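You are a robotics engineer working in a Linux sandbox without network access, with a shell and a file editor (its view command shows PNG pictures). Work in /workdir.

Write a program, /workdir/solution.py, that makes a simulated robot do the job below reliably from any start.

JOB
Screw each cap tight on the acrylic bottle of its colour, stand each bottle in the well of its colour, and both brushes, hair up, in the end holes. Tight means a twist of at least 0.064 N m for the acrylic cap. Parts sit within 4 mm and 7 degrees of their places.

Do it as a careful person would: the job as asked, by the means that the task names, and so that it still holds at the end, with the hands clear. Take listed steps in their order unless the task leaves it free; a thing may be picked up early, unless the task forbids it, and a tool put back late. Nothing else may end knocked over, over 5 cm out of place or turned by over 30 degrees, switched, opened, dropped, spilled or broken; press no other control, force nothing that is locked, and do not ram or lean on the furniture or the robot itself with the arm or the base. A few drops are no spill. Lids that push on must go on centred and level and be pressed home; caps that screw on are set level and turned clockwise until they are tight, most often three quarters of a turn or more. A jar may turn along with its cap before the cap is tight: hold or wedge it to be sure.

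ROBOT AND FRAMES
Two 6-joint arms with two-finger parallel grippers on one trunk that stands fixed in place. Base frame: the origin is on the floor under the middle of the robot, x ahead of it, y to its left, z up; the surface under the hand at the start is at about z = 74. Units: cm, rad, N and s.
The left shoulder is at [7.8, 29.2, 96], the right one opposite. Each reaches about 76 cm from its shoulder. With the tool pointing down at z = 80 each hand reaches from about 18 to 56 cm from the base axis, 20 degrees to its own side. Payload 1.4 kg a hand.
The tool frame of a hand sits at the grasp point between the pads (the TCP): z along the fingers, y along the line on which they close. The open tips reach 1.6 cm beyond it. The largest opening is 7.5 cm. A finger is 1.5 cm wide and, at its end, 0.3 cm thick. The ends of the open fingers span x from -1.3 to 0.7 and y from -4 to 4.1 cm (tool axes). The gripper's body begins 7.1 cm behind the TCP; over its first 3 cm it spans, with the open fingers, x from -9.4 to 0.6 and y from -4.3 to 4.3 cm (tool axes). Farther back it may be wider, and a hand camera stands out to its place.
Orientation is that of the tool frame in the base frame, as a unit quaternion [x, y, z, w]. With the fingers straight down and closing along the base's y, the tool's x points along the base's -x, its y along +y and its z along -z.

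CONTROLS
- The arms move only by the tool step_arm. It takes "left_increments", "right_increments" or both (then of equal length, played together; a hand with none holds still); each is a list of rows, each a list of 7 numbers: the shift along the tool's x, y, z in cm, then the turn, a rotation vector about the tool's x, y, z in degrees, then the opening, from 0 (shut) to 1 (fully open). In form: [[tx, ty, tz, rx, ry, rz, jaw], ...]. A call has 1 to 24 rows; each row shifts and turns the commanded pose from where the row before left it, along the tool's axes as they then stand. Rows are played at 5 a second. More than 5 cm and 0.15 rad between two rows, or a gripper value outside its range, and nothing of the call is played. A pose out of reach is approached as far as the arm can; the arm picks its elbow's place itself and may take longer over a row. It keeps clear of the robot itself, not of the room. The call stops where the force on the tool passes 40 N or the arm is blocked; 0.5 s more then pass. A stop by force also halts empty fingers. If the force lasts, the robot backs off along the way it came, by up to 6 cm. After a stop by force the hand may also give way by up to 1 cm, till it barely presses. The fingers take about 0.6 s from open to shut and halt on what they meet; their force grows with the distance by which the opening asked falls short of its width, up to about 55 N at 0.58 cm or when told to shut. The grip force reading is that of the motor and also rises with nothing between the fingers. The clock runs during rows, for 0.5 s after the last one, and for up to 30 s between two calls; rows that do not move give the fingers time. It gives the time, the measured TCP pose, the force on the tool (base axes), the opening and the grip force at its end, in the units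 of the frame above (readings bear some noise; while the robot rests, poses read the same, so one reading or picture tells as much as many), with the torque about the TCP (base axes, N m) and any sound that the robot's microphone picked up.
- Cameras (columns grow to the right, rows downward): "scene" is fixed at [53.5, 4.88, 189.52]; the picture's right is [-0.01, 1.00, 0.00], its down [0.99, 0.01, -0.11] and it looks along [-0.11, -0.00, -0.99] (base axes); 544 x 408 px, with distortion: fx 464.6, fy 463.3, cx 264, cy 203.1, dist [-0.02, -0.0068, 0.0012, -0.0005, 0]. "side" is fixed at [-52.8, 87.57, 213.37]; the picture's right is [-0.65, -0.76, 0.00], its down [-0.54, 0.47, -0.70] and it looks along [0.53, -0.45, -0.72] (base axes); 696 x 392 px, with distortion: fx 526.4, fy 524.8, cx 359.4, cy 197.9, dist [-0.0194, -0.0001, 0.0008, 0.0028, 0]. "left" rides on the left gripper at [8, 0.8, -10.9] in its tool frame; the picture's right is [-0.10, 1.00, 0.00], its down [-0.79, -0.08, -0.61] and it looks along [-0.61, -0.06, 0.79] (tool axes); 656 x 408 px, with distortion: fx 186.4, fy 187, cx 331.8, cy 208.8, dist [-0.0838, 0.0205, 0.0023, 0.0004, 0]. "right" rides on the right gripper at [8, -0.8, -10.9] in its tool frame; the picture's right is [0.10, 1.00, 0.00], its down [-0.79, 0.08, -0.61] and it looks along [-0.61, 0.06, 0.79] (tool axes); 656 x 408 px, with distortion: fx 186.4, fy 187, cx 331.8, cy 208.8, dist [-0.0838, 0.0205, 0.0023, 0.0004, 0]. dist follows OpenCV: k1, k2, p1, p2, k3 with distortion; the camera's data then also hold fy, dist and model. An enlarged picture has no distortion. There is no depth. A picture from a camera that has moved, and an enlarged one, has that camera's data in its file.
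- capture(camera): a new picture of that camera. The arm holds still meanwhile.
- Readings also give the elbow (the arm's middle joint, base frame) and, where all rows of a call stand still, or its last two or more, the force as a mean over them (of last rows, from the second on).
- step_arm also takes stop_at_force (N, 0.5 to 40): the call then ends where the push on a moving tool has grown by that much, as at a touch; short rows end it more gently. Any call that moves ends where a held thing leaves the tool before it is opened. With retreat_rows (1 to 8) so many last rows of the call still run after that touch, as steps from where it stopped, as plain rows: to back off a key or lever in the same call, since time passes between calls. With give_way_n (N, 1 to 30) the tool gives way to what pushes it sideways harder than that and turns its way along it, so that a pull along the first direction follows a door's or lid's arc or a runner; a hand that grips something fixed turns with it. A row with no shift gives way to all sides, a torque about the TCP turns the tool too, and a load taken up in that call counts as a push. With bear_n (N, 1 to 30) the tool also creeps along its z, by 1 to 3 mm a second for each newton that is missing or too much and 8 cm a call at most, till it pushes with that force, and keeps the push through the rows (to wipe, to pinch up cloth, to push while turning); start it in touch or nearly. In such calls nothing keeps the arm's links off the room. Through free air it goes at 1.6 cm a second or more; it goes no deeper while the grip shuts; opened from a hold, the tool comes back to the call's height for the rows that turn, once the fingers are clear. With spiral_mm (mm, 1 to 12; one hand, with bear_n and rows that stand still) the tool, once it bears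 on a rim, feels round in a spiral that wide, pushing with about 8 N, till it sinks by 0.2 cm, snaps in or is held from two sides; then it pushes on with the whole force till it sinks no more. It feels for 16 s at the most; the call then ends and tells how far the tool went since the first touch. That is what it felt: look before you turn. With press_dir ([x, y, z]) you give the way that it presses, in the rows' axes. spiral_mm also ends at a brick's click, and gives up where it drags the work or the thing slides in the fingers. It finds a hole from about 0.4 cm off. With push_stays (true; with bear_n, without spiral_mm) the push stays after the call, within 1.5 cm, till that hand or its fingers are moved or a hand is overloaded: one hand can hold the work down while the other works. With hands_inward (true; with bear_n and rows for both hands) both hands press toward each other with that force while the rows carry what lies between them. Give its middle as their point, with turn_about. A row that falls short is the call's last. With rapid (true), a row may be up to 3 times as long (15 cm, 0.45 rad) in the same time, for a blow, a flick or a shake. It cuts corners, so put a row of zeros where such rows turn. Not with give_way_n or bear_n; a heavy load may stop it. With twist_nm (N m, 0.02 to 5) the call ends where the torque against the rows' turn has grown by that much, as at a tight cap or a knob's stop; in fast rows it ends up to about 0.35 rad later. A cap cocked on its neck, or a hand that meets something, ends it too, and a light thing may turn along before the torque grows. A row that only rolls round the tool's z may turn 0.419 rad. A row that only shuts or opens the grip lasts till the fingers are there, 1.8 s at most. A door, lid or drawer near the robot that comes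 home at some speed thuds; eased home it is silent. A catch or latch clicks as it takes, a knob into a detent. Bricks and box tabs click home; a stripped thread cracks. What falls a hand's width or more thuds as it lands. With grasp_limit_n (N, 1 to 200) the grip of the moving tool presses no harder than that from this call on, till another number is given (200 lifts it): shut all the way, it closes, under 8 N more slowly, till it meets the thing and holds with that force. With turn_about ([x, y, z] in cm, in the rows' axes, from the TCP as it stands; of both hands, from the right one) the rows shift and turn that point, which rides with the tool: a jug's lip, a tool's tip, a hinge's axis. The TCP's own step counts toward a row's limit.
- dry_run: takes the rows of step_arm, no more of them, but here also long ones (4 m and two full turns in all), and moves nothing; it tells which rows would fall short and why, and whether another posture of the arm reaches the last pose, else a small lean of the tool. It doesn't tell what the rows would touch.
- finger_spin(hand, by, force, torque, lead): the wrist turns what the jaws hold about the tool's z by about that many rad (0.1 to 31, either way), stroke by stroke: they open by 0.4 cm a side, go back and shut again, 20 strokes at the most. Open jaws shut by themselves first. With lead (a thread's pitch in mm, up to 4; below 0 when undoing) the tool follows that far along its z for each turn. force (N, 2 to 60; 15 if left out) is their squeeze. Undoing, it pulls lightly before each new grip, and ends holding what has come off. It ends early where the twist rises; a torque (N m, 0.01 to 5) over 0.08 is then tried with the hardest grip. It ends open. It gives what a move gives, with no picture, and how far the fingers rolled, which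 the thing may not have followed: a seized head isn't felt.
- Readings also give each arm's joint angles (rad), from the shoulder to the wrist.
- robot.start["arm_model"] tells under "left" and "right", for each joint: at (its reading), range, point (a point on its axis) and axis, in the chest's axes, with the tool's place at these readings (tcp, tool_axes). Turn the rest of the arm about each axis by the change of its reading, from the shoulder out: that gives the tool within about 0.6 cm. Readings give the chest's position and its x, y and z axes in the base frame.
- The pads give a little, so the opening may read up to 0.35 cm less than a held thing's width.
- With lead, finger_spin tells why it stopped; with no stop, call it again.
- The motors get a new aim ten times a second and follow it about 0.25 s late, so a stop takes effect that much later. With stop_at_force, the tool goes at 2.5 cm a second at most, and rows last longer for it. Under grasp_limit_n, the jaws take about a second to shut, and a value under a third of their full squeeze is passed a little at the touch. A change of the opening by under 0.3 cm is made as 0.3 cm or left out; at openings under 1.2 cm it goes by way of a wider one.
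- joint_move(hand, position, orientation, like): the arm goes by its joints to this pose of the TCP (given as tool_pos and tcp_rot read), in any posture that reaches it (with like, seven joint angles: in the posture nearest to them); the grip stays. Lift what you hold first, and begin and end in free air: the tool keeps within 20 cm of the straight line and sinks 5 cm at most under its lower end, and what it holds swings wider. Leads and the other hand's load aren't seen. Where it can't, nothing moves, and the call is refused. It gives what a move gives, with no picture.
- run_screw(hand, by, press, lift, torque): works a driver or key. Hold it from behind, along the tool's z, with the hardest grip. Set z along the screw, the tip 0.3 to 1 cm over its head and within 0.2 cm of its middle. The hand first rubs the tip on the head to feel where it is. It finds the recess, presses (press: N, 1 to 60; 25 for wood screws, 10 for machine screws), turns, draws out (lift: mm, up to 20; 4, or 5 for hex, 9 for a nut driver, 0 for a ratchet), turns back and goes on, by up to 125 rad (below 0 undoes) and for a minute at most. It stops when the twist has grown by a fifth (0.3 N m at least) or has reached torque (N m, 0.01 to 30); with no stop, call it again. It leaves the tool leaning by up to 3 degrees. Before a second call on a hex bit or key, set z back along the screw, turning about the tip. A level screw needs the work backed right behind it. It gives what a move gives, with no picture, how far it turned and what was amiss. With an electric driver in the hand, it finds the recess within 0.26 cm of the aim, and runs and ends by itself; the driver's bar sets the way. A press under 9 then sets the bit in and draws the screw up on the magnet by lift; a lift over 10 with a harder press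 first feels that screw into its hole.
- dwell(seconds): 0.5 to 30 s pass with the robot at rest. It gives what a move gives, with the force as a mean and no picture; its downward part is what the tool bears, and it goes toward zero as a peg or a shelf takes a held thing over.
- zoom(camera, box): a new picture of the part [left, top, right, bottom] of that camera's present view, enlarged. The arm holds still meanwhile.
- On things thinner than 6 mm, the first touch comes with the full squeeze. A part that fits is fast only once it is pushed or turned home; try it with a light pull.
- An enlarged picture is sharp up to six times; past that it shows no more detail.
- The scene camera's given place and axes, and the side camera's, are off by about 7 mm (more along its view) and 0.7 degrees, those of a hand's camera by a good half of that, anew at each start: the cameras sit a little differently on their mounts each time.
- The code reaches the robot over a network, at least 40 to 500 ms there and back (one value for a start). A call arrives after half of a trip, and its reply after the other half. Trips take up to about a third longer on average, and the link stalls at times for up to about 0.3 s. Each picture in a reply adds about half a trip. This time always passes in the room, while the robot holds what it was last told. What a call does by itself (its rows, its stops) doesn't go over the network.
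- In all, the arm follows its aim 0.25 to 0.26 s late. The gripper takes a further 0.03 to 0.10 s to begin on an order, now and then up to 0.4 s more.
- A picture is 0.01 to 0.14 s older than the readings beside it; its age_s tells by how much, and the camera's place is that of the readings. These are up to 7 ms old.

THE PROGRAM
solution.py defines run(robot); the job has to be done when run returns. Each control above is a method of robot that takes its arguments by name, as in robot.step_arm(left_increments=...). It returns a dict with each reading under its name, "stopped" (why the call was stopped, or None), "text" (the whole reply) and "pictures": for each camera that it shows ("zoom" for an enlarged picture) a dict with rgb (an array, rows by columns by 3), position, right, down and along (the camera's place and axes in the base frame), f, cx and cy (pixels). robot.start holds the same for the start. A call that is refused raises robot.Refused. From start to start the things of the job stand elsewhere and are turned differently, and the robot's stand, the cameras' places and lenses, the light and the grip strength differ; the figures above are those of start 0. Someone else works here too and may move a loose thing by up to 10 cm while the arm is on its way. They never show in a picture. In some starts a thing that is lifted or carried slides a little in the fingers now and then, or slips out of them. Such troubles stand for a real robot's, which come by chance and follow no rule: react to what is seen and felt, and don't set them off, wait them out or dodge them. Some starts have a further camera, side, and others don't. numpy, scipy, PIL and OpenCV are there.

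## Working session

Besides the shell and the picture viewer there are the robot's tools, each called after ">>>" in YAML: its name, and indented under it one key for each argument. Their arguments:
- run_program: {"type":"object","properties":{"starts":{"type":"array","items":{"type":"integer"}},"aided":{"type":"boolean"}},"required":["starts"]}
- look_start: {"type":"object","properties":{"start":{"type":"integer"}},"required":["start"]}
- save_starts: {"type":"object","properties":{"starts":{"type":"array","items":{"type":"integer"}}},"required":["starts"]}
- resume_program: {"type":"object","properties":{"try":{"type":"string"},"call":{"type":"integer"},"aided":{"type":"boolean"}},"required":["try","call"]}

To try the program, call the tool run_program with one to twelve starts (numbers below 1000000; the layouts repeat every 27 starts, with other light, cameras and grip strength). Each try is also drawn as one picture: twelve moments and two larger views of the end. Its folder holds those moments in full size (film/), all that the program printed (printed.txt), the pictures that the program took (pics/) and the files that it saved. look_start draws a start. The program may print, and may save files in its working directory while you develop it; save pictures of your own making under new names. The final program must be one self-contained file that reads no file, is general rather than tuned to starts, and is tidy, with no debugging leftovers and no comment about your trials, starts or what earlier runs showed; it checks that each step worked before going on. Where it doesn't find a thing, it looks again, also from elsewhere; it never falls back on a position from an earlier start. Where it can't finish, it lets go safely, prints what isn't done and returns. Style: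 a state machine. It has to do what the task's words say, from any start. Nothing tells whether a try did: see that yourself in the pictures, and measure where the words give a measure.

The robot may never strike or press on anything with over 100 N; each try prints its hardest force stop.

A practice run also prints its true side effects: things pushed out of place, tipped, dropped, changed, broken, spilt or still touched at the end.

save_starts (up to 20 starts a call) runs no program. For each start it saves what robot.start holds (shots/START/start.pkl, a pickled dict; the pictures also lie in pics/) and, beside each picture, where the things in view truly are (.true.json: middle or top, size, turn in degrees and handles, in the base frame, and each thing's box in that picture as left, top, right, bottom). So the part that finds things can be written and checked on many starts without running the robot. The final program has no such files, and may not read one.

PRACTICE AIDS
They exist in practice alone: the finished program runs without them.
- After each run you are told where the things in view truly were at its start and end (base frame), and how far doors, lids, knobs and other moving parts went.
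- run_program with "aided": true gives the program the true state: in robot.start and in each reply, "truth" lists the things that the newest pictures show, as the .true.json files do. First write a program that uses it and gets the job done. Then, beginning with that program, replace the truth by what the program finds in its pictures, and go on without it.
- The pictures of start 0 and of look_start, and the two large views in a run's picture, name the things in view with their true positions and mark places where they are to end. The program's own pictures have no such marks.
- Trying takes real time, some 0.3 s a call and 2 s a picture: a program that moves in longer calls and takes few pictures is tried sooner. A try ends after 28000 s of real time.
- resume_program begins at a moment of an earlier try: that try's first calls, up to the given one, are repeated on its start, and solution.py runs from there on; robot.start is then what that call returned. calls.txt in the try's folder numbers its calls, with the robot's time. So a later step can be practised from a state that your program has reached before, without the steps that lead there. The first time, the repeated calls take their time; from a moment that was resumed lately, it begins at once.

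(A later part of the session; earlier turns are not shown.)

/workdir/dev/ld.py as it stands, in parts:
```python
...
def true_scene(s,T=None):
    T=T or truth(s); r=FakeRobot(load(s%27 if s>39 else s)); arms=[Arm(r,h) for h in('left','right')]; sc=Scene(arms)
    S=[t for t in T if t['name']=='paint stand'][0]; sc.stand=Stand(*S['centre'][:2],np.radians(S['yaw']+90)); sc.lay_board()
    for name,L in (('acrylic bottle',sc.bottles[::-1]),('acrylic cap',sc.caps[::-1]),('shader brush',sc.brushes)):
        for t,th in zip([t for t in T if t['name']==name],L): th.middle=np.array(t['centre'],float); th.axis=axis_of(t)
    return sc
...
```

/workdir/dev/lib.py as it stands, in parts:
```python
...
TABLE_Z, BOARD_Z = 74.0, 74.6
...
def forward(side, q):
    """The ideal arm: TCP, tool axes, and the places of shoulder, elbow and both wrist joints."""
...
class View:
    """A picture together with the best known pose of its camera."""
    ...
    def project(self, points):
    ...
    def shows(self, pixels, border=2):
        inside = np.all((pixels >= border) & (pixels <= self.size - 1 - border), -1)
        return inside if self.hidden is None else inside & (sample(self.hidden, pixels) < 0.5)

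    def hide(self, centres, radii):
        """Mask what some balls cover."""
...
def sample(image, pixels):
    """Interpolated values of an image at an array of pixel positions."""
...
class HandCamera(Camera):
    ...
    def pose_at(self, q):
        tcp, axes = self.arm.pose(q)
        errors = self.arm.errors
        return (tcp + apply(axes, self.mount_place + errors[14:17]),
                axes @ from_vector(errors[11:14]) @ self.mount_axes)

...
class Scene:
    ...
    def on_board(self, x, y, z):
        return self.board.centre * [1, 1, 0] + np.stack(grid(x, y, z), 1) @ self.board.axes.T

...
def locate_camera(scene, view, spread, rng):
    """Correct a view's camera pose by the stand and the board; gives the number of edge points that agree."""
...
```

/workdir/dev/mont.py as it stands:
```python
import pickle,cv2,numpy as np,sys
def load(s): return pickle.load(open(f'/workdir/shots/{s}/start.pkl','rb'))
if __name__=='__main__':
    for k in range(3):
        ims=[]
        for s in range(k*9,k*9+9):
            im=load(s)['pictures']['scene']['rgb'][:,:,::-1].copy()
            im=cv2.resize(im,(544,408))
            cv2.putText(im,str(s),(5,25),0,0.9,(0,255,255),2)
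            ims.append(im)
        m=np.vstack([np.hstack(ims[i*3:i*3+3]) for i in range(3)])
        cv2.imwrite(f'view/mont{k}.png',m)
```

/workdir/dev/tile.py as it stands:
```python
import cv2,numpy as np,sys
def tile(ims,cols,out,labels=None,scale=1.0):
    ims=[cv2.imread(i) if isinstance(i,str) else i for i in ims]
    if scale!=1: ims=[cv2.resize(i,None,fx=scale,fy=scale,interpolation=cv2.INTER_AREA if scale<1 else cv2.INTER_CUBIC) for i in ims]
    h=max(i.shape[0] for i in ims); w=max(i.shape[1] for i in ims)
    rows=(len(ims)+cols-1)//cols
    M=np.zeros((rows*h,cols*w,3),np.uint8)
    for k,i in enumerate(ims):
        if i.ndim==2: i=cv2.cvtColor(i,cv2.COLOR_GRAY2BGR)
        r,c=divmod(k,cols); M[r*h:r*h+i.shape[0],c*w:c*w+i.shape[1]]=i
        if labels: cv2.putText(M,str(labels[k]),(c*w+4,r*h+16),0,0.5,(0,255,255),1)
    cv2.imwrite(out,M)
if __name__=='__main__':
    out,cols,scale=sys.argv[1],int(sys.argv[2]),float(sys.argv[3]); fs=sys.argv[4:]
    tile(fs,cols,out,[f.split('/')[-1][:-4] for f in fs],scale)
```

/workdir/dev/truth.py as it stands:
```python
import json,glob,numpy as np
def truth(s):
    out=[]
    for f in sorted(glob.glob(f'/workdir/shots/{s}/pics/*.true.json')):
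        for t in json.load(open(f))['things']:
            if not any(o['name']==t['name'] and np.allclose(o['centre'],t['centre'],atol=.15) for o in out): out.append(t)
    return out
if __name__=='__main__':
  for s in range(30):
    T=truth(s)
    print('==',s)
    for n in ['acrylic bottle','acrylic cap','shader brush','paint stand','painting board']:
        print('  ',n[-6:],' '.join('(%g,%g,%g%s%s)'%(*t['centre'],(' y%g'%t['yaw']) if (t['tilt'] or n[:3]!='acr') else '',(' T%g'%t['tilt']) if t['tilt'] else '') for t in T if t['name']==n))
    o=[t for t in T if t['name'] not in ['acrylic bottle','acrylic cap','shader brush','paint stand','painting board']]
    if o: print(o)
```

View /workdir/view/a.png

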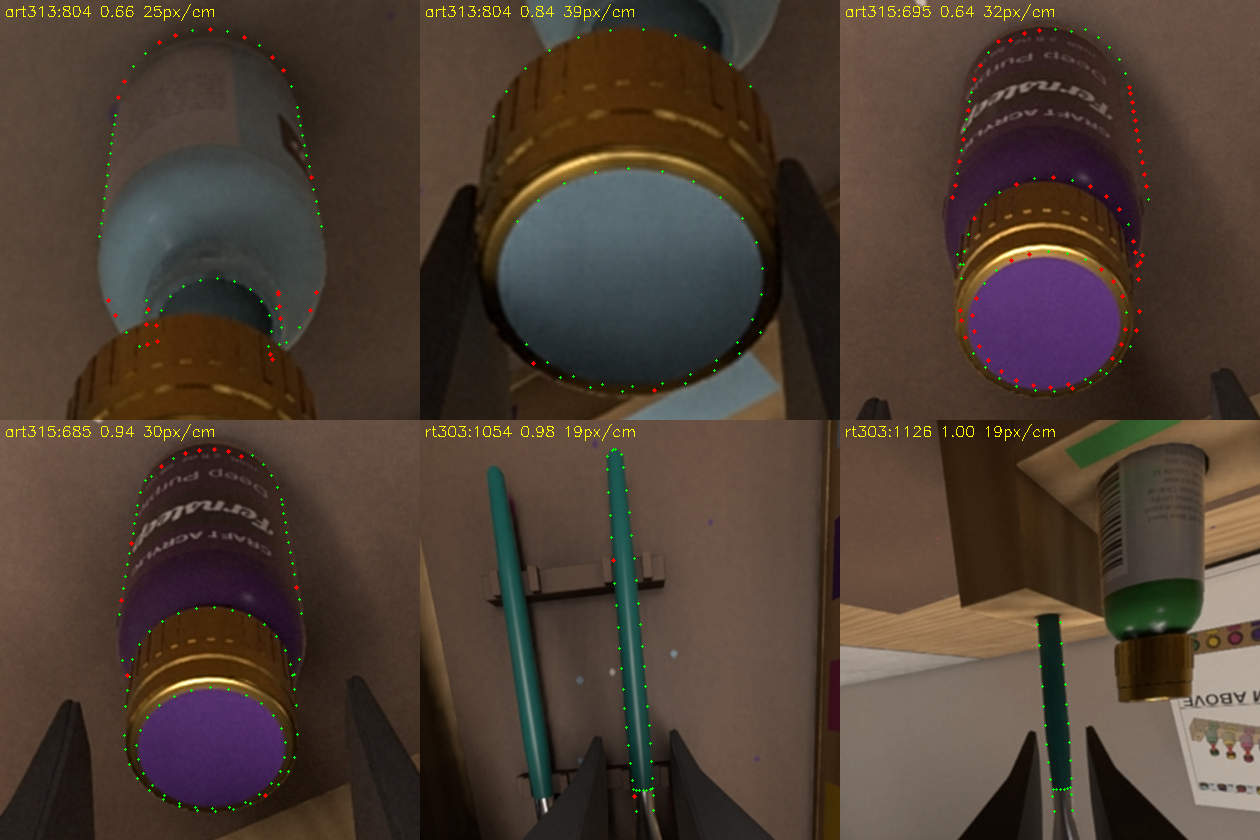

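```bash
cd /workdir; python3 - <<'P'
import json,glob,os
from PIL import Image
for n in range(27):
    its={}
    for f in glob.glob(f'shots/{n}/pics/*.true.json'):
        j=json.load(open(f))
        for it in (j if isinstance(j,list) else j['things']):
            its.setdefault(it['name'],{})[tuple(it['centre'])]=it
    b=list(its['painting board'])[0]
    far=sorted([(round(c[0]-b[0]-16.5,1),c[1],nm[8:]) for nm in('acrylic cap','acrylic bottle') for c in its[nm]],reverse=True)[:4]
    print(n,b[:2],[(c,i['yaw']) for c,i in its.get('paint stand leaflet',{}).items()],far)
im=Image.new('RGB',(272*7,204*4))
for n in range(27):
    im.paste(Image.open(f'shots/{n}/pics/000_scene.png').convert('RGB').resize((272,204)),(272*(n%7),204*(n//7)))
im.save('view/a.png')
P
```

```text
0 (43.0, 3.0) [] [(0.6, 22.9, 'cap'), (-4.0, 17.2, 'bottle'), (-5.2, -5.1, 'cap'), (-9.9, -29.9, 'cap')]
1 (43.0, 3.0) [] [(0.5, 1.3, 'cap'), (-4.7, -22.6, 'bottle'), (-10.8, -27.1, 'cap'), (-13.8, 22.7, 'cap')]
2 (43.0, 3.0) [] [(-2.0, -4.3, 'bottle'), (-3.1, 19.0, 'cap'), (-9.0, 33.1, 'bottle'), (-18.1, -19.4, 'cap')]
3 (48.0, 3.0) [] [(-0.7, -10.6, 'cap'), (-1.4, -0.4, 'bottle'), (-8.8, -29.3, 'cap'), (-9.3, -19.7, 'cap')]
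4 (38.0, 8.0) [((69.7, -1.3, 87.3), -99.0)] [(0.5, 26.3, 'cap'), (-2.6, 17.5, 'bottle'), (-3.1, 36.2, 'bottle'), (-19.0, -13.6, 'cap')]
5 (43.0, -7.0) [] [(-3.4, 17.7, 'bottle'), (-4.0, 1.8, 'cap'), (-5.1, -15.8, 'bottle'), (-9.8, -41.6, 'cap')]
6 (33.0, 8.0) [((67.9, 11.7, 87.3), -82.0)] [(-0.6, 15.6, 'bottle'), (-10.1, 39.6, 'cap'), (-16.9, 34.3, 'bottle'), (-17.8, 55.2, 'bottle')]
7 (43.0, -2.0) [] [(-1.6, -2.5, 'bottle'), (-2.1, -11.6, 'cap'), (-18.3, 20.1, 'bottle'), (-20.2, -17.8, 'bottle')]
8 (48.0, 8.0) [] [(-2.8, 3.9, 'bottle'), (-3.0, 30.5, 'bottle'), (-10.7, 47.6, 'bottle'), (-13.2, -24.9, 'cap')]
9 (38.0, 8.0) [] [(-2.5, -4.1, 'cap'), (-11.1, 43.7, 'bottle'), (-14.6, 38.0, 'cap'), (-17.5, -26.0, 'bottle')]
10 (43.0, 8.0) [] [(-3.5, 29.0, 'bottle'), (-13.5, 27.8, 'cap'), (-13.7, -24.9, 'cap'), (-18.4, 43.1, 'cap')]
11 (53.0, -2.0) [] [(-4.0, -31.6, 'cap'), (-4.8, -8.4, 'bottle'), (-13.6, 36.5, 'bottle'), (-16.7, -31.8, 'bottle')]
12 (53.0, 3.0) [] [(-1.7, 6.3, 'bottle'), (-2.1, -13.9, 'bottle'), (-13.5, -32.0, 'cap'), (-16.8, 24.2, 'bottle')]
13 (48.0, -2.0) [] [(-1.3, -20.3, 'cap'), (-14.4, -35.7, 'bottle'), (-20.7, 37.4, 'bottle'), (-24.9, -19.2, 'cap')]
14 (48.0, -7.0) [] [(-0.7, 14.5, 'bottle'), (-2.5, -12.3, 'bottle'), (-5.6, 21.7, 'bottle'), (-9.3, -35.7, 'cap')]
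15 (43.0, -7.0) [] [(-4.4, 10.1, 'bottle'), (-4.6, 15.5, 'cap'), (-10.9, 26.9, 'bottle'), (-11.9, -38.9, 'bottle')]
16 (48.0, -7.0) [] [(-1.6, -10.5, 'bottle'), (-2.0, 3.1, 'bottle'), (-5.5, -34.2, 'bottle'), (-10.0, 28.9, 'cap')]
17 (43.0, -2.0) [] [(-3.5, 5.8, 'bottle'), (-5.1, -15.8, 'cap'), (-11.0, -22.5, 'bottle'), (-12.0, 34.7, 'bottle')]
18 (48.0, -7.0) [] [(-0.6, -6.1, 'bottle'), (-5.3, -35.4, 'cap'), (-11.3, -33.1, 'bottle'), (-18.1, 22.8, 'cap')]
19 (48.0, 3.0) [] [(-1.5, -13.9, 'bottle'), (-3.5, 32.5, 'bottle'), (-5.2, -19.8, 'bottle'), (-18.3, -16.0, 'cap')]
20 (48.0, -2.0) [] [(-1.7, -6.1, 'bottle'), (-2.0, -14.2, 'cap'), (-11.2, 37.0, 'cap'), (-20.3, -22.9, 'cap')]
21 (38.0, -2.0) [((70.3, -12.1, 87.3), -78.0)] [(-1.3, 11.2, 'cap'), (-3.4, 17.3, 'cap'), (-4.4, 0.2, 'bottle'), (-4.5, 30.0, 'bottle')]
22 (43.0, -2.0) [] [(-4.6, 12.3, 'bottle'), (-8.0, -26.2, 'bottle'), (-8.4, 28.5, 'cap'), (-13.0, -40.6, 'cap')]
23 (38.0, -12.0) [((67.9, -21.1, 87.3), -85.0)] [(-4.6, -25.0, 'cap'), (-5.0, -1.0, 'bottle'), (-8.0, -47.6, 'bottle'), (-17.7, 12.4, 'bottle')]
24 (38.0, -2.0) [] [(-0.3, -6.7, 'cap'), (-4.5, 14.0, 'bottle'), (-8.3, 35.9, 'cap'), (-15.1, -41.0, 'bottle')]
25 (38.0, 3.0) [((68.5, 6.8, 87.3), -96.0)] [(-5.0, 5.1, 'bottle'), (-6.9, -20.9, 'bottle'), (-13.5, -32.7, 'bottle'), (-14.4, -27.0, 'cap')]
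26 (43.1, -10.6) [((67.1, -28.5, 87.3), -136.0)] [(4.3, 9.6, 'cap'), (1.1, -11.0, 'bottle'), (-7.4, 21.5, 'bottle'), (-9.3, 5.3, 'bottle')]
```

View /workdir/view/a.png

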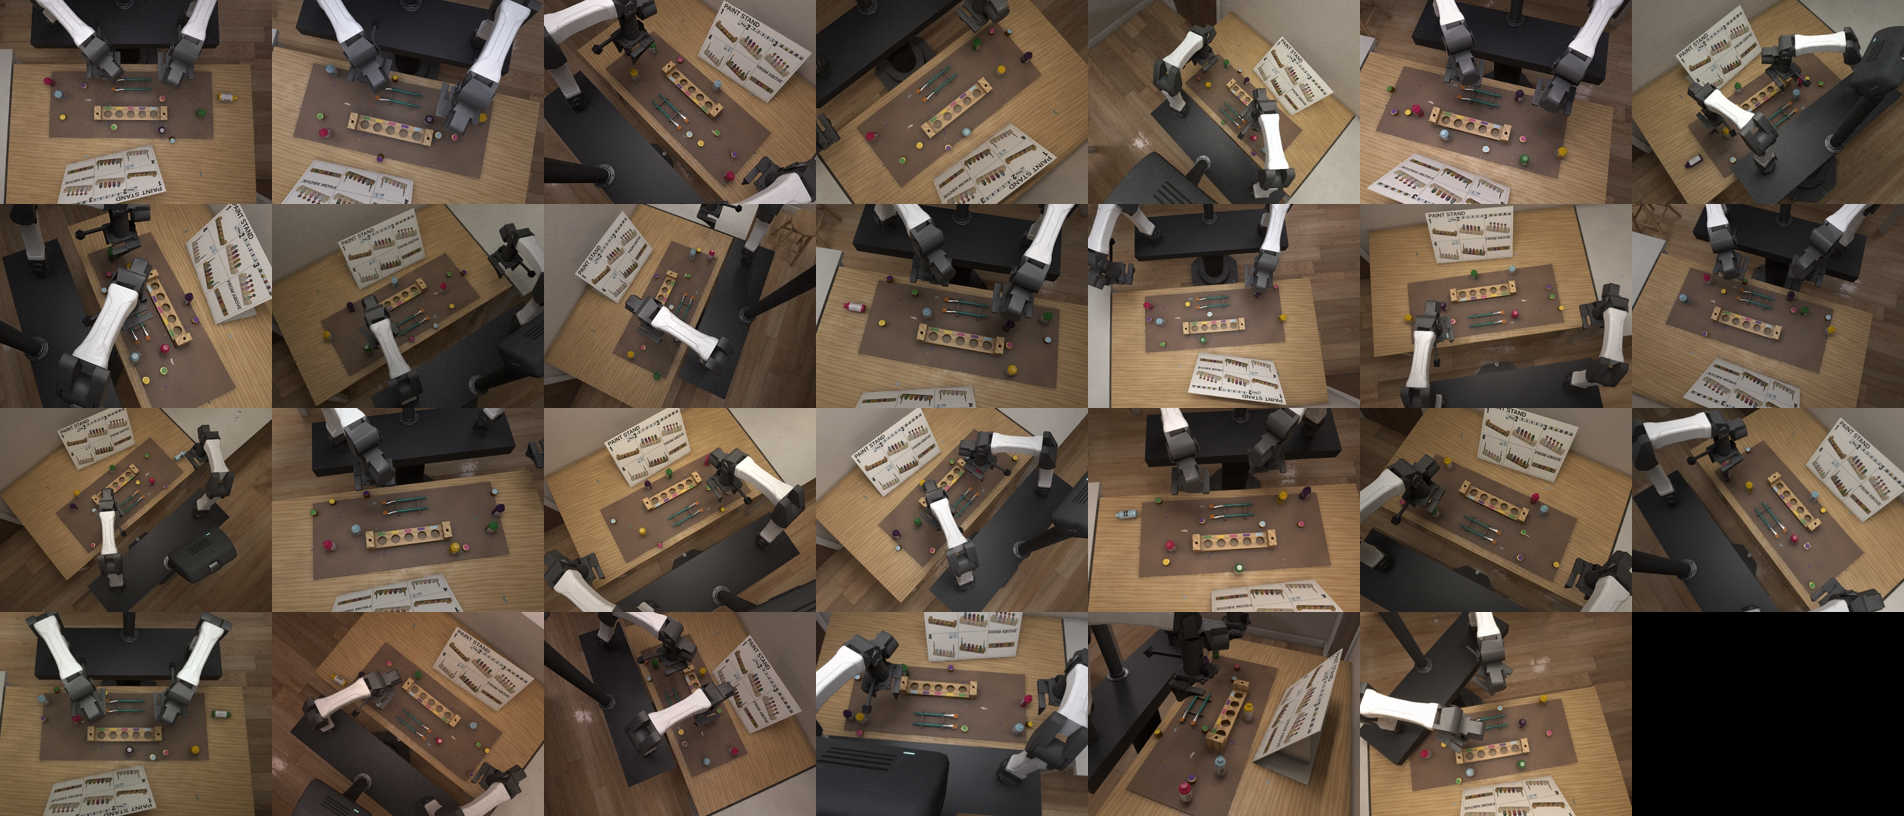

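```bash
cd /workdir; cat parts/10_geometry.py | sed -n 1,145p; sed -n 1,90p parts/40_arm.py
```

```text
# ---------------------------------------------------------------- geometry

UP = np.array([0.0, 0.0, 1.0])
TOOL_DOWN = np.diag([-1.0, 1.0, -1.0])


def unit(v):
    v = np.asarray(v, float)
    return v / np.maximum(np.linalg.norm(v, axis=-1, keepdims=True), 1e-9)


def dot(a, b):
    return (a * b).sum(-1)


def norm(v):
    return np.linalg.norm(v, axis=-1)


def apply(rotation, v):
    return (rotation @ np.asarray(v, float)[..., None])[..., 0]


def inverse(rotation):
    return np.swapaxes(rotation, -1, -2)


def about(axis, angle):
    """Rotations by the given angles about axis 0, 1 or 2."""
    c, s = np.cos(angle), np.sin(angle)
    i, j = (axis + 1) % 3, (axis + 2) % 3
    out = np.zeros(np.shape(angle) + (3, 3))
    out[..., axis, axis] = 1
    out[..., i, i] = out[..., j, j] = c
    out[..., i, j], out[..., j, i] = -s, s
    return out


def from_vector(v):
    return Rotation.from_rotvec(v).as_matrix()


def to_vector(rotation):
    return Rotation.from_matrix(rotation).as_rotvec()


def angle_between(a, b):
    return np.arctan2(norm(np.cross(a, b)), dot(a, b))


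def turn_onto(a, b):
    """The shortest rotation that takes direction a to direction b."""
    return from_vector(unit(np.cross(a, b)) * angle_between(a, b)[..., None])


def across(axis):
    """Two unit vectors at right angles to an axis and to each other."""
    first = unit(np.cross(axis, np.where(np.abs(axis[..., 2:]) > 0.9, [1.0, 0, 0], UP)))
    return first, np.cross(axis, first)


def tool_axes(heading, lean):
    """Tool axes with level jaws, leaning from straight down toward a heading."""
    return about(2, heading) @ about(1, -np.asarray(lean, float)) @ TOOL_DOWN


def grid(*ranges):
    """All combinations of the given values, one array for each range."""
    return [a.ravel() for a in np.meshgrid(*ranges, indexing="ij")]


def cube(centre, half):
    return centre + np.stack(grid(*[[-half, half]] * 3), 1)


def degrees(first, last, step):
    return np.radians(np.arange(first, last + step / 2, step))


@dataclass(eq=False)
class Solid:
    """A box, or a cylinder about its third axis, with half its sizes."""
    centre: np.ndarray
    axes: np.ndarray
    half: np.ndarray
    round: bool = False

    def distance(self, points):
        """No more than the distance of the points from the solid; negative inside it."""
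        x, y, z = np.moveaxis(np.abs((points - self.centre) @ self.axes), -1, 0)
        if self.round:
            return np.maximum(np.sqrt(x * x + y * y) - self.half[0], z - self.half[2])
        return np.maximum(np.maximum(x - self.half[0], y - self.half[1]), z - self.half[2])


# -------------------------------------------------------------- kinematics

JOINT_LOW = np.array([-2.583, -1.536, 0.60, -1.536, 0.25, -2.059])
JOINT_HIGH = np.array([3.019, 2.059, 3.054, 1.536, 2.89, 2.059])
SHOULDER_OUT, UPPER_ARM, WRIST_LINK = 2.0, 26.4, 7.4
FOREARM = np.array([24.5, 0.0, 6.0])
ELBOW_STRAIGHT = np.arctan2(FOREARM[2], FOREARM[0])
WRIST_TO_TCP = np.array([4.4, 0.0, 16.63])


def arm_root(side):
    return np.array([6.0, 30.0 * side, 96.0])


def forward(side, q):
    """The ideal arm: TCP, tool axes, and the places of shoulder, elbow and both wrist joints."""
    q = np.moveaxis(np.asarray(q, float), -1, 0)
    plane = about(2, -side * q[0])
    shoulder = arm_root(side) + apply(plane, [SHOULDER_OUT, 0, 0])
    elbow = shoulder + apply(plane @ about(1, q[1]), [0, 0, UPPER_ARM])
    pitch = elbow + apply(plane @ about(1, q[1] + q[2] - np.pi / 2), FOREARM)
    link = plane @ about(1, q[1] + q[2] + q[3] - np.pi)
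    wrist = pitch + apply(link, [0, 0, -WRIST_LINK])
    axes = link @ about(0, side * (q[4] - np.pi / 2)) @ about(2, side * q[5]) @ TOOL_DOWN
    return wrist + apply(axes, WRIST_TO_TCP), axes, (shoulder, elbow, pitch, wrist)


def backward(side, tcp, axes):
    """Joint angles of the ideal arm for a tool pose; NaN where it is too far away."""
    wrist = tcp - apply(axes, WRIST_TO_TCP) - arm_root(side)
    heading = np.arctan2(wrist[..., 1], wrist[..., 0])
    m = about(2, -heading) @ axes @ TOOL_DOWN
    swing = np.arcsin(np.clip(-m[..., 1, 2], -1, 1))
    pitch = np.arctan2(m[..., 0, 2], m[..., 2, 2])
    roll = np.arctan2(m[..., 1, 0], m[..., 1, 1])
    out = np.hypot(wrist[..., 0], wrist[..., 1]) - SHOULDER_OUT + WRIST_LINK * np.sin(pitch)
    high = wrist[..., 2] + WRIST_LINK * np.cos(pitch)
    forearm = norm(FOREARM)
    cosine = (out ** 2 + high ** 2 - UPPER_ARM ** 2 - forearm ** 2) / (2 * UPPER_ARM * forearm)
    bend = np.arccos(np.where(np.abs(cosine) <= 1, cosine, np.nan))
    shoulder = np.arctan2(out, high) - np.arctan2(forearm * np.sin(bend), UPPER_ARM + forearm * cosine)
    elbow = bend + ELBOW_STRAIGHT
    return np.stack([-side * heading, shoulder, elbow, pitch + np.pi - shoulder - elbow,
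                     side * swing + np.pi / 2, side * roll], -1)


def joint_room(q):
    """How far the nearest joint is from its end; negative where a pose can't be reached."""
    return np.nan_to_num(np.minimum(q - JOINT_LOW, JOINT_HIGH - q).min(-1), nan=-1.0)

# -------------------------------------------------------------------- arms

FULL_GAP = 7.5
WIDEST_TURN = 0.14                      # of one row
BLOCKING_FORCE = 24                     # N; more than the joints' friction explains
JOINT_FRICTION = np.array([0.002, 0.004, 0.002, 0.009, 0.008, 0.010])    # rad by which a joint trails its aim
JOINT_SLACK = np.array([0.001, 0.0015, 0.002, 0.003, 0.003, 0.005])      # rad that count as arrived
JOINT_STIFFNESS = np.array([320, 320, 320, 25, 25, 25]) * 100.0          # N cm / rad

# A finger in tool axes, level by level: z, its edge toward -x, its thickness.
FINGER = np.array([(1.6, -0.6, 0.3), (0.9, -1.2, 0.47), (0.1, -1.9, 0.66), (-0.9, -2.8, 0.9), (-2.2, -4.0, 1.5),
                   (-3.8, -5.5, 2.3), (-5.1, -9.6, 2.8)])
FINGER_FRONT = 0.65
FINGER_BALLS = np.array([(x, way * thick / 2, z - 0.3 * thick, thick / 2) for z, back, thick in FINGER
                         for x in np.linspace(back + thick / 2, FINGER_FRONT - thick / 2,
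                                              int((FINGER_FRONT - back) / (0.5 + thick / 2)) + 2)
                         for way in (-1, 1)])
HAND_BALLS = np.array([(x, y, -7.3, 1.8) for x in (-8.3, -5.7, -3.1, -0.5) for y in (-3.3, -1.1, 1.1, 3.3)]
                      + [(-4.4, 0, -10.5, 3.6), (-8.3, 0, -9.6, 2.2), (-4.4, 0, -13.5, 3.6), (-4.4, 0, -16.6, 4.6),
                         (0.5, 0, -12.3, 1.6), (3, 0, -12.3, 1.6), (5.5, 0, -12.3, 1.6), (8.7, 0, -11.8, 2.9)])


class Camera:
    """One of the robot's cameras. `pose_of` corrects the stated pose of its pictures."""

    def __init__(self, robot, name):
        self.robot, self.name = robot, name
        self.full = View(robot.start["pictures"][name])
        self.turn, self.shift = np.eye(3), np.zeros(3)

    def pose_of(self, view):
        return view.stated_place + self.shift, self.turn @ view.stated_axes

    def adopt(self, view):
        self.turn, self.shift = view.axes @ view.stated_axes.T, view.place - view.stated_place

    def look(self, points):
        """An enlarged picture that takes in the points."""
        self.full.place, self.full.axes = self.pose_of(self.full)
        size = self.full.size
        pixels = np.clip(self.full.project(points), 0, size)
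        half = np.maximum(np.ptp(pixels, axis=0) / size, 1 / 6).max() * size / 2
        middle = np.clip((pixels.min(0) + pixels.max(0)) / 2, half, size - half)
        box = [int(round(v)) for v in np.concatenate([middle - half, middle + half])]
        view = View(self.robot.zoom(camera=self.name, box=box)["pictures"]["zoom"])
        view.place, view.axes = self.pose_of(view)
        return view


class HandCamera(Camera):
    def __init__(self, robot, arm):
        super().__init__(robot, arm.name)
        self.arm = arm
        tcp, axes, _ = forward(arm.side, arm.q)
        self.mount_place, self.mount_axes = (self.full.place - tcp) @ axes, axes.T @ self.full.axes

    def joints_of(self, view):
        axes = view.stated_axes @ self.mount_axes.T
        return backward(self.arm.side, view.stated_place - axes @ self.mount_place, axes)

    def pose_at(self, q):
        tcp, axes = self.arm.pose(q)
        errors = self.arm.errors
        return (tcp + apply(axes, self.mount_place + errors[14:17]),
                axes @ from_vector(errors[11:14]) @ self.mount_axes)

    def pose_of(self, view):
        return self.pose_at(self.arm.q if view is self.full else self.joints_of(view))

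    def look(self, points):
        """As for any camera, but with the arm at rest and the hand's own fingers masked."""
        self.arm.rest()
        view = super().look(points)
        tcp, axes = self.arm.pose()
        view.hidden = np.zeros(view.rgb.shape[:2], np.uint8)
        finger = np.array([(x, self.arm.gap / 2 + y, z + 0.05) for z, back, thick in FINGER
                           for x in (back - 0.1, FINGER_FRONT + 0.1) for y in (-0.05, thick + 0.15)])
        palm = np.stack(grid([-9.6, 0.8], [-6, 6], [-5.6, -8]), 1)
        for part in (finger, finger * [1, -1, 1], palm):
            pixels = np.clip(view.project(tcp + part @ axes.T), -2e4, 2e4).astype(np.int32)
            cv2.fillConvexPoly(view.hidden, cv2.convexHull(pixels), 1)
        return view


class Arm:
    """One arm, with a model of how its true pose differs from its readings."""

    # joint zeros, shift and tilt of the arm's foot, turn and shift of the hand camera, play of the wrist's joints
    USUAL_ERRORS = np.append(np.zeros(17), [0.004, 0.003])
    ERROR_SPREAD = np.repeat([0.02, 0.04, 1.5, 0.012, 0.004, 0.35, 0.0015], [3, 3, 3, 2, 3, 3, 2])
```

```bash
cd /workdir; cat dev/t_resurvey.py dev/t_plan.py dev/ld.py dev/ed.py; cat dev/trace.py
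```

```text
import sys,time; sys.path.insert(0,'/workdir/dev')
from t_rec import *
def job_at(run,call):
    job=unpickle('/workdir/runs/%s/ck_%d.pkl'%(run,call))
    for a in job.scene.arms:
        if "shift" not in a.__dict__:
            near=backward(a.side,np.array([25.0,15*a.side,80]),TOOL_DOWN); a.shift=a.pose(near)[0]-forward(a.side,near)[0]
    job.scene.__dict__.setdefault('lost',[]); return job
def views_of(run,job,a,b):
    w=job.worker; out=[]
    calls=[int(l.split()[0]) for l in open('/workdir/runs/%s/calls.txt'%run) if 'zoom' in l]
    files=sorted(glob.glob('/workdir/runs/%s/pics/*_zoom.png'%run),key=lambda f:int(os.path.basename(f).split('_')[0]))
    for n,f in zip(calls,files):
        if not a<=n<=b: continue
        v=View(pic(f)); v.n=n
        if norm(v.stated_place-w.overhead.full.stated_place)<1: v.place,v.axes=w.overhead.pose_of(v); locate_camera(job.scene,v,(0.002,0.15),w.rng)
        else:
            arm=max(w.arms,key=lambda a:np.nan_to_num(joint_room(a.camera.joints_of(v)),nan=-9)+0.01*a.side*v.stated_place[1])
            best=None
            for arm in w.arms:
                q=arm.camera.joints_of(v)
                if np.isnan(q).any() or joint_room(q)<0: continue
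                u=View(pic(f)); u.n=n; u.place,u.axes=arm.camera.pose_at(q); u.hand=(arm.pose(q),arm.gap); u.hidden=finger_mask(u).astype(np.uint8)
                c=locate_camera(job.scene,u,(0.012,0.35),w.rng)+0.01*arm.side*v.stated_place[1]
                if best is None or c>best[0]: best=(c,u)
            v=best[1]
        out.append(v)
    return out
import sys,time; sys.path.insert(0,'/workdir/dev')
from ld import *
def prep(s):
    sc=true_scene(s)
    for c in sc.caps:
        if c.tilt()>0.05:
            l=(c.middle-sc.board.centre)@sc.board.axes
            out=sc.board.axes@([np.sign(l[0]),0,0] if BOARD_HALF[0]-abs(l[0])<BOARD_HALF[1]-abs(l[1]) else [0,np.sign(l[1]),0])
            t=c.tilt(); c.axis=np.cos(t)*UP+np.sin(t)*out
    sc.lay_rests()
    for a in sc.arms: a.q=PARKED; a.parked=True
    return sc
def desc(t):
    tcp,ax=t.arm.pose(t.pick)
    return '%s%s %s cost %.2f lean %.0f th %.0f from %s -> %s %s%s'%(t.thing.shape.name,t.thing.paint,t.arm.name[0],t.cost,np.degrees(np.arccos(-ax[2,2])),-np.degrees(np.arctan2(t.held.axis[0],-t.held.axis[2])),t.thing.middle,t.goal.at(0),'LYING' if t.goal.tilt()>1 else '','ONTO' if t.onto else '')
_mr=lib.make_room
def mr(*a):
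    r=_mr(*a); print('     make room',r is not None,[str(t) for t in a[2]]); return r
lib.make_room=mr
def dry(t,sc):
    """the routes that the transfer needs"""
    a=t.arm; w=object.__new__(Worker); w.scene=sc
    def go(q):
        if route(sc,a,q) is None: raise Trouble('no route')
        a.q=q
    tcp,axes=a.pose(t.pick); q=a.joints(tcp-BACK_OFF*axes[:,2],axes)
    way=rise(a,q,CEILING)
    if way is None: raise Trouble('no way down')
    go(way[-1]); a.opening=a.gap=t.width+JAW_ROOM; go(q); a.q=t.pick; a.opening=0; a.gap=t.width; a.load=t.held
    with sc.hiding([t.thing]):
        goal,q=handiest(sc,a,[(t.goal,0)]); tcp,axes=a.pose(q); above=a.joints(tcp+w.hover(goal)*UP,axes)
        way=rise(a,above,CEILING)
        if way is None: raise Trouble('no way down 2')
        go(way[-1]); go(above)
    a.load=None; a.opening=a.gap=t.width+RELEASE_ROOM; a.q=a.joints(tcp-BACK_OFF*axes[:,2],axes)
    commit(t); go(PARKED)
def commit(t):
    if t.onto: t.onto.update(t.onto.shaped(LOOSE)); t.onto.capping=True; t.thing.middle=None
    else: t.thing.update(t.goal)
def play(sc,limit=60,say=print):
    job=object.__new__(Job); job.scene=sc; n=0
    for it in range(limit):
        st=job.choose()
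        if st is State.TIGHTEN:
            b=job.subject; b.update(b.shaped(CAPPED)); b.capping=False
        elif st is State.PICK:
            t=job.transfer; say('    ',desc(t)); n+=1
            try: dry(t,sc)
            except Trouble as e:
                say('     TROUBLE',e); t.thing.failures+=1; a=t.arm; a.load=None; a.q=PARKED; a.opening=a.gap=5
        else: break
    return n,job.undone()
if __name__=='__main__':
  for s in map(int,sys.argv[1:]):
    t0=time.time(); sc=prep(s); print('== start',s,sc.stand.origin,np.degrees(sc.stand.yaw))
    n,u=play(sc)
    for l in u: print('NONE',l)
    print('   time %.1f n %d'%(time.time()-t0,n),flush=True)
import os; os.environ["OPENBLAS_NUM_THREADS"]="1"
import sys,pickle; sys.path.insert(0,'/workdir/dev')
import lib,__main__
from lib import *
lib._S1,lib._S2=SCREWING[1:3]
lib.Arm.shift=np.zeros(3); lib.Scene.lost=[]
from tile import tile
np.set_printoptions(precision=2,suppress=True,linewidth=200)
def unpickle(f):
    class Up(pickle.Unpickler):
        def find_class(s,m,n): return getattr(lib,n) if hasattr(lib,n) and not m.startswith('numpy') else super().find_class(m,n)
        def persistent_load(s,p): return None if p=='robot' else lib.State[p[6:]] if p[:6]=='state:' else getattr(lib,p[4:])
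    return Up(open(f,"rb")).load()
import json,glob
def pic(f):
    j=json.load(open(f[:-4]+'.json')); j['rgb']=cv2.imread(f)[:,:,::-1].copy(); return j
from mont import load
from truth import truth
class FakeRobot:
    def __init__(s,st): s.start=st
def axis_of(t):
    y,k=np.radians(t['yaw']),np.radians(t['tilt']); return about(2,y)@about(0,k)@UP
def true_scene(s,T=None):
    T=T or truth(s); r=FakeRobot(load(s%27 if s>39 else s)); arms=[Arm(r,h) for h in('left','right')]; sc=Scene(arms)
    S=[t for t in T if t['name']=='paint stand'][0]; sc.stand=Stand(*S['centre'][:2],np.radians(S['yaw']+90)); sc.lay_board()
    for name,L in (('acrylic bottle',sc.bottles[::-1]),('acrylic cap',sc.caps[::-1]),('shader brush',sc.brushes)):
        for t,th in zip([t for t in T if t['name']==name],L): th.middle=np.array(t['centre'],float); th.axis=axis_of(t)
    return sc
def draw(v,pts,col=(0,255,0),im=None,use=None):
    im=v.rgb[:,:,::-1].copy() if im is None else im
    px=v.project(pts)
    for p in (px if use is None else px[use]): cv2.circle(im,tuple(np.clip(p,-1e4,1e4).round().astype(int)),1,col,-1)
    return im
def survey(s):
    """recorded survey of start s, and the true things in its frame"""
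    D=unpickle(f'/workdir/dev/survey{s}.pkl'); st=D['stand']
    for v in D['over']+D['sweep']+D['cal'][0]+D['cal'][1]:
        if v.hidden is not None: v.hidden=v.hidden.astype(np.uint8)
    sc=true_scene(s); R=st.axes@sc.stand.axes.T
    for c in sc.caps:
        if c.tilt()>0.05:
            l=(c.middle-sc.board.centre)@sc.board.axes
            out=sc.board.axes@([np.sign(l[0]),0,0] if BOARD_HALF[0]-abs(l[0])<BOARD_HALF[1]-abs(l[1]) else [0,np.sign(l[1]),0])
            t=c.tilt(); c.axis=np.cos(t)*UP+np.sin(t)*out
    for t in sc.things(): t.middle=st.at(sc.stand.local(t.middle)); t.axis=R@t.axis
    sc.stand=st; sc.lay_board()
    D['true']=sc; return D
SURVEYS=[0,2,4,6,8,11,16,24,26,28]
import glob
def _f(f):
    if f.startswith('/'): return f
    g=glob.glob('/workdir/parts/%s*.py'%f); return g[0] if g else '/workdir/'+f
def sub(f,a,b,n=1):
    f=_f(f); s=open(f).read(); assert s.count(a)>=1,(f,a); assert n==0 or s.count(a)==1,('ambiguous',f,a); open(f,'w').write(s.replace(a,b))
def between(f,a,b,new):
    f=_f(f); s=open(f).read(); i=s.index(a); j=len(s) if b is None else s.index(b,i); open(f,'w').write(s[:i]+new+s[j:])
RESUME=None
MODES={}
#CONFIG
_T0=time.process_time(); REC=[]
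def _truth_of(thing,scene):
    """nearest true thing of that kind, in my frame"""
    R=_R[0]; st=[t for t in R.truth if t['name']=='paint stand']
    if st: _R[1]=Stand(*st[0]['centre'][:2],np.radians(st[0]['yaw']+90))
    if _R[1] is None or scene.stand is None: return None
    name={'cap':'acrylic cap','bottle':'acrylic bottle','brush':'shader brush'}[thing.shape.name]
    ref=thing.at(4.4) if name=='acrylic bottle' else thing.middle
    C=[(scene.stand.at(_R[1].local(np.array(t['centre']))),t) for t in R.truth if t['name']==name]
    if not C: return None
    c,t=min(C,key=lambda x:norm(x[0]-ref)); return ref-c,t
def _err(thing,scene):
    x=_truth_of(thing,scene)
    return '' if x is None else 'err %s tilt %.1f/%s'%(x[0],np.degrees(thing.tilt()),x[1]['tilt'])
def _near(name,p):
    C=[t for t in _R[0].truth if t['name']==name]
    if not C or _R[1] is None: return None
    p=_R[1].at(_J[0].scene.stand.local(p)); t=min(C,key=lambda t:norm(t['centre']-p)); return t['centre'],t['yaw'],t['tilt']
_R=[None,None]; _J=[None]
def wrap(cls,name,before=None,after=None):
    f=getattr(cls,name) if isinstance(cls,type) else globals()[name]
    def g(*a,**k):
        if before: before(*a,**k)
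        r=f(*a,**k)
        if after: after(r,*a,**k)
        return r
    if isinstance(cls,type): setattr(cls,name,g)
    else: globals()[name]=g
def slim(v):
    w=object.__new__(View); w.__dict__.update({k:x for k,x in v.__dict__.items() if k not in('rgb','hidden','edge_field','tint','softened')}); return w
def _look(view,cam,points):
    view.call=_R[0].n
    if isinstance(cam,HandCamera): view.hand=(cam.arm.pose(),cam.arm.gap)
wrap(Camera,'look',after=_look)
_deep=[0]
def _fit(r,thing,views,solids,spread,rng=None,side=None,slack=0.001):
    if _J[0].state.name not in('SURVEY','VERIFY'):
        REC.append(dict(thing=replace(thing),views=[slim(v) for v in views],solids=solids,spread=spread,side=side,slack=slack,out=r.thing,share=r.fit.share(),truth=_truth_of(r.thing,_J[0].scene)))
        if np.min(slack)<.01: P('      fit #%d %s L%.2f sp %.2f share %.2f n %s paint %.2f d %s %s'%(views[0].call,thing.shape.name,thing.shape.length,spread[1],r.fit.share(),'+'.join('%d/%d'%x for x in zip(r.fit.matched,r.fit.shown)),r.painted,r.thing.middle-thing.middle,_err(r.thing,_J[0].scene)))
        elif r.is_absent(): P('      ABSENT #%d %s share %.2f n %d paint %.2f'%(views[0].call,thing,r.fit.share(),r.fit.count(),r.painted))
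wrap(None,'fit_thing',after=_fit)
wrap(None,'fit_stand',after=lambda r,stand,view,*a: P('      stand #%d'%view.call,r and (r.origin-stand.origin,round(np.degrees(r.yaw-stand.yaw),2))))
wrap(Arm,'settle',after=lambda r,a,q,tol,pt: P('      settle %.2f/%.2f n%d'%(a.miss(q,pt),tol,_R[0].n)))
wrap(Arm,'calibrate',after=lambda r,a: len(a.stations)>=8 and P('   cal',a.name,len(a.stations),'%.2f'%r,np.degrees(a.errors[:6]),a.errors[6:9],np.degrees(a.errors[9:14]),a.errors[14:17]))
SENDS=[]
def _send(r,a,aims,**o):
    import sys
    names=[]; f=sys._getframe()
    while f:
        if f.f_code.co_name not in('g','_send','run','<module>','_run_code'): names.append(f.f_code.co_name)
        f=f.f_back
    SENDS.append(dict(n=_R[0].n,t=_R[0].t,side=a.side,aims=np.array(aims),q=a.q,force=a.force,moment=_R[0].last[a.name+'_moment'],gap=a.gap,where=names[:5],stopped=r,errors=a.errors))
wrap(Arm,'send',after=_send)
def _glide(r,a,tcp,axes,stride=1.0,push=0.0):
    if stride==0.4: P('      down push %d: off %s F %s'%(push,a.pose()[0]-tcp,a.force))
wrap(Arm,'glide',after=_glide)
wrap(Worker,'close_on',after=lambda r,w,a,tcp,axes,th,width: P('      closed gap %.2f off %s'%(a.gap,a.pose()[0]-tcp)))
wrap(Worker,'inspect_load',after=lambda r,w,a,v: P('    load',a.load.middle,a.load.axis,'slid',r and round(r,2)))
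wrap(Worker,'stroke',after=lambda r,w,a,tcp,arc,push,tw: P('    stroke %.0f of %d stopped %s'%(np.degrees(r[0]),10*len(arc)-10,r[1]),_near('acrylic cap',tcp),_near('acrylic bottle',tcp)))
wrap(Worker,'tighten',after=lambda r,w,b,a,arc: P('    stroke 0 of 0 stopped End',_near('acrylic cap',b.at(8.8)),_near('acrylic bottle',b.middle)))
wrap(Worker,'hanging',after=lambda r,w,a,b: P('    hangs',bool(r),r and (r.middle,r.axis),_near('acrylic bottle',b.middle)))
def _placed(r,w,arm,thing,goals,onto=None):
    t=onto or thing
    P('    placed',t,t.at(0),'home' if w.scene.is_home(t) else '',_near({'cap':'acrylic cap','bottle':'acrylic bottle','brush':'shader brush'}[thing.shape.name],t.middle),onto and _near('acrylic bottle',t.middle))
wrap(Worker,'place',after=_placed)
def _survey(r,job):
    for t in job.scene.things(): P('     ',t,t.shape.length,'MISSING' if t.middle is None else (t.middle,_err(t,job.scene)))
wrap(Job,'survey',after=_survey)
def _desc(t):
    tcp,ax=t.arm.pose(t.pick)
    return '%s %s cost %.2f lean %.0f held %.0f from %s -> %s %s%s'%(t.thing,t.arm.name,t.cost,np.degrees(np.arccos(-ax[2,2])),np.degrees(np.arctan2(t.held.axis[0],-t.held.axis[2])),t.thing.middle,t.goal.at(0),'LYING' if t.goal.tilt()>1 else '','ONTO' if t.onto else '')
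def _state(name):
    f=getattr(Job,name)
    def g(job):
        R=_R[0]
        if name in('choose','survey') and job.scene.hues is not None: dump('ck_%d.pkl'%R.n,R,job)
        P('%s call %d t %.0f cpu %.0f'%(name.upper(),R.n,R.t,time.process_time()-_T0),_desc(job.transfer) if name=='pick' else job.subject if name=='tighten' else '')
        try: return f(job)
        except Exception as e:
            P('  !!! %r'%e, '' if isinstance(e,Trouble) else traceback.format_exc()); raise
    setattr(Job,name,g)
for _n in 'start survey choose pick place tighten recover verify finish'.split(): _state(_n)
import os
START=int(os.getcwd().split('start')[-1].split('_')[0])
def _limit(job):
    m=MODES.get(START,MODES.get(None))
    if m is None or job.scene.hues is None: return
    sc=job.scene
    for t in sc.bottles+sc.caps+sc.brushes:
        want=('b' in m) if t.shape is BRUSH else str(t.paint) in m
        if not want: t.failures=99
    if all(sc.is_home(t) or t.failures>=MOST_FAILURES for t in sc.bottles+sc.brushes):
        if '+' in m:
            MODES[START]=None
            for t in sc.bottles+sc.caps+sc.brushes: t.failures%=99
        else: job.searches=9
wrap(Job,'choose',before=_limit)
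def run(robot):
    R=_R[0]=Counting(robot,RESUME[1] if RESUME else 0)
    _J[0]=load_state('/workdir/runs/%s/ck_%d.pkl'%RESUME,R) if RESUME else Job(R)
    if RESUME:
        _J[0].early_views=[]
        for a,vs in getattr(_J[0].worker,'located',{}).items():
            a.stations=[]
            for v in vs: a.note(v)
    try: _J[0].run()
    finally:
        dump('rec.pkl',R,REC); dump('sends.pkl',R,SENDS); print('calls',R.n,'t',R.t,'cpu %.0f'%(time.process_time()-_T0),'MB',__import__('resource').getrusage(0).ru_maxrss//1024)
```

```bash
cd /workdir; cat > dev/t_leaf0.py <<'P'
import sys,time; sys.path.insert(0,'/workdir/dev')
from ld import *
def overhead(s):
    sc=true_scene(s); v=View(load(s)['pictures']['scene']); rng=np.random.default_rng(0)
    n=locate_camera(sc,v,(0.012,0.7),rng)
    for arm in sc.arms:
        joints = np.vstack([*forward(arm.side, arm.q)[2], arm.camera.pose_at(arm.q)[0]])
        v.hide(np.vstack([np.linspace(a, b, 9) for a, b in zip(joints, joints[1:])]), 6.5)
    return sc,v,n
if __name__=='__main__':
    ims=[]
    for s in range(0,40,2):
        sc,v,n=overhead(s)
        xs,ys=np.arange(5,55,.25),np.arange(-45,45,.25)
        px=v.project(sc.on_board(xs,ys,TABLE_Z))
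        t=sample(v.tint,px).reshape(len(xs),len(ys),2); rgb=sample(v.rgb,px).reshape(len(xs),len(ys),3)*v.shows(px).reshape(len(xs),len(ys),1)
        w=np.clip(128+400*t[...,1],0,255)
        print(s,n,'wood',np.median(t[48:52].reshape(-1,2),0),'board',np.median(t[30:40,60:-60].reshape(-1,2),0),'top',np.percentile(t[60:140,120:240,1],[50,80]),np.percentile(t[60:140,120:240,0],[20,50]))
        ims.append(np.hstack([rgb[:,:,::-1],np.repeat(w[...,None],3,2)]).astype(np.uint8))
    cv2.imwrite('/workdir/view/a.png',np.vstack([np.hstack(ims[i:i+2]) for i in range(0,14,2)]))
P
python3 dev/t_leaf0.py
```

```text
0 518 wood [-0.01 -0.03] board [-0.02  0.11] top [0.25 0.26] [-0.16 -0.15]
2 573 wood [ 0.02 -0.13] board [ 0.02 -0.  ] top [0.19 0.2 ] [-0.15 -0.14]
4 478 wood [ 0.01 -0.12] board [0.   0.02] top [0.17 0.19] [-0.13 -0.12]
6 0 wood [-0.06 -0.02] board [-0.07  0.14] top [0.2  0.22] [-0.15 -0.14]
8 499 wood [ 0.02 -0.12] board [0.01 0.01] top [0.19 0.2 ] [-0.15 -0.14]
10 533 wood [-0.01 -0.03] board [-0.01  0.09] top [0.24 0.24] [-0.14 -0.14]
12 564 wood [-0.   -0.11] board [0.01 0.02] top [0.19 0.2 ] [-0.14 -0.14]
14 529 wood [ 0.01 -0.1 ] board [0.01 0.04] top [0.1  0.21] [-0.14 -0.08]
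16 565 wood [ 0.07 -0.23] board [ 0.09 -0.1 ] top [0.09 0.09] [-0.08 -0.07]
18 526 wood [-0.01 -0.08] board [0.   0.04] top [0.18 0.21] [-0.15 -0.13]
20 553 wood [ 0.01 -0.1 ] board [0.01 0.03] top [0.19 0.22] [-0.15 -0.13]
22 536 wood [ 0.02 -0.14] board [ 0.02 -0.02] top [0.15 0.17] [-0.13 -0.12]
24 550 wood [-0.01 -0.07] board [0.01 0.04] top [0.22 0.23] [-0.15 -0.15]
26 478 wood [-0.01 -0.06] board [-0.    0.06] top [0.22 0.24] [-0.15 -0.14]
28 0 wood [ 0.01 -0.14] board [ 0.02 -0.  ] top [0.19 0.2 ] [-0.14 -0.14]
30 520 wood [-0.02 -0.04] board [-0.02  0.09] top [0.23 0.25] [-0.16 -0.15]
32 511 wood [-0.01 -0.08] board [-0.02  0.06] top [0.2  0.21] [-0.15 -0.14]
34 568 wood [ 0.01 -0.09] board [0.01 0.03] top [0.21 0.22] [-0.15 -0.14]
36 0 wood [ 0.01 -0.08] board [-0.    0.05] top [0.05 0.14] [-0.12 -0.06]
38 571 wood [-0.   -0.05] board [-0.    0.08] top [0.25 0.26] [-0.16 -0.15]
```

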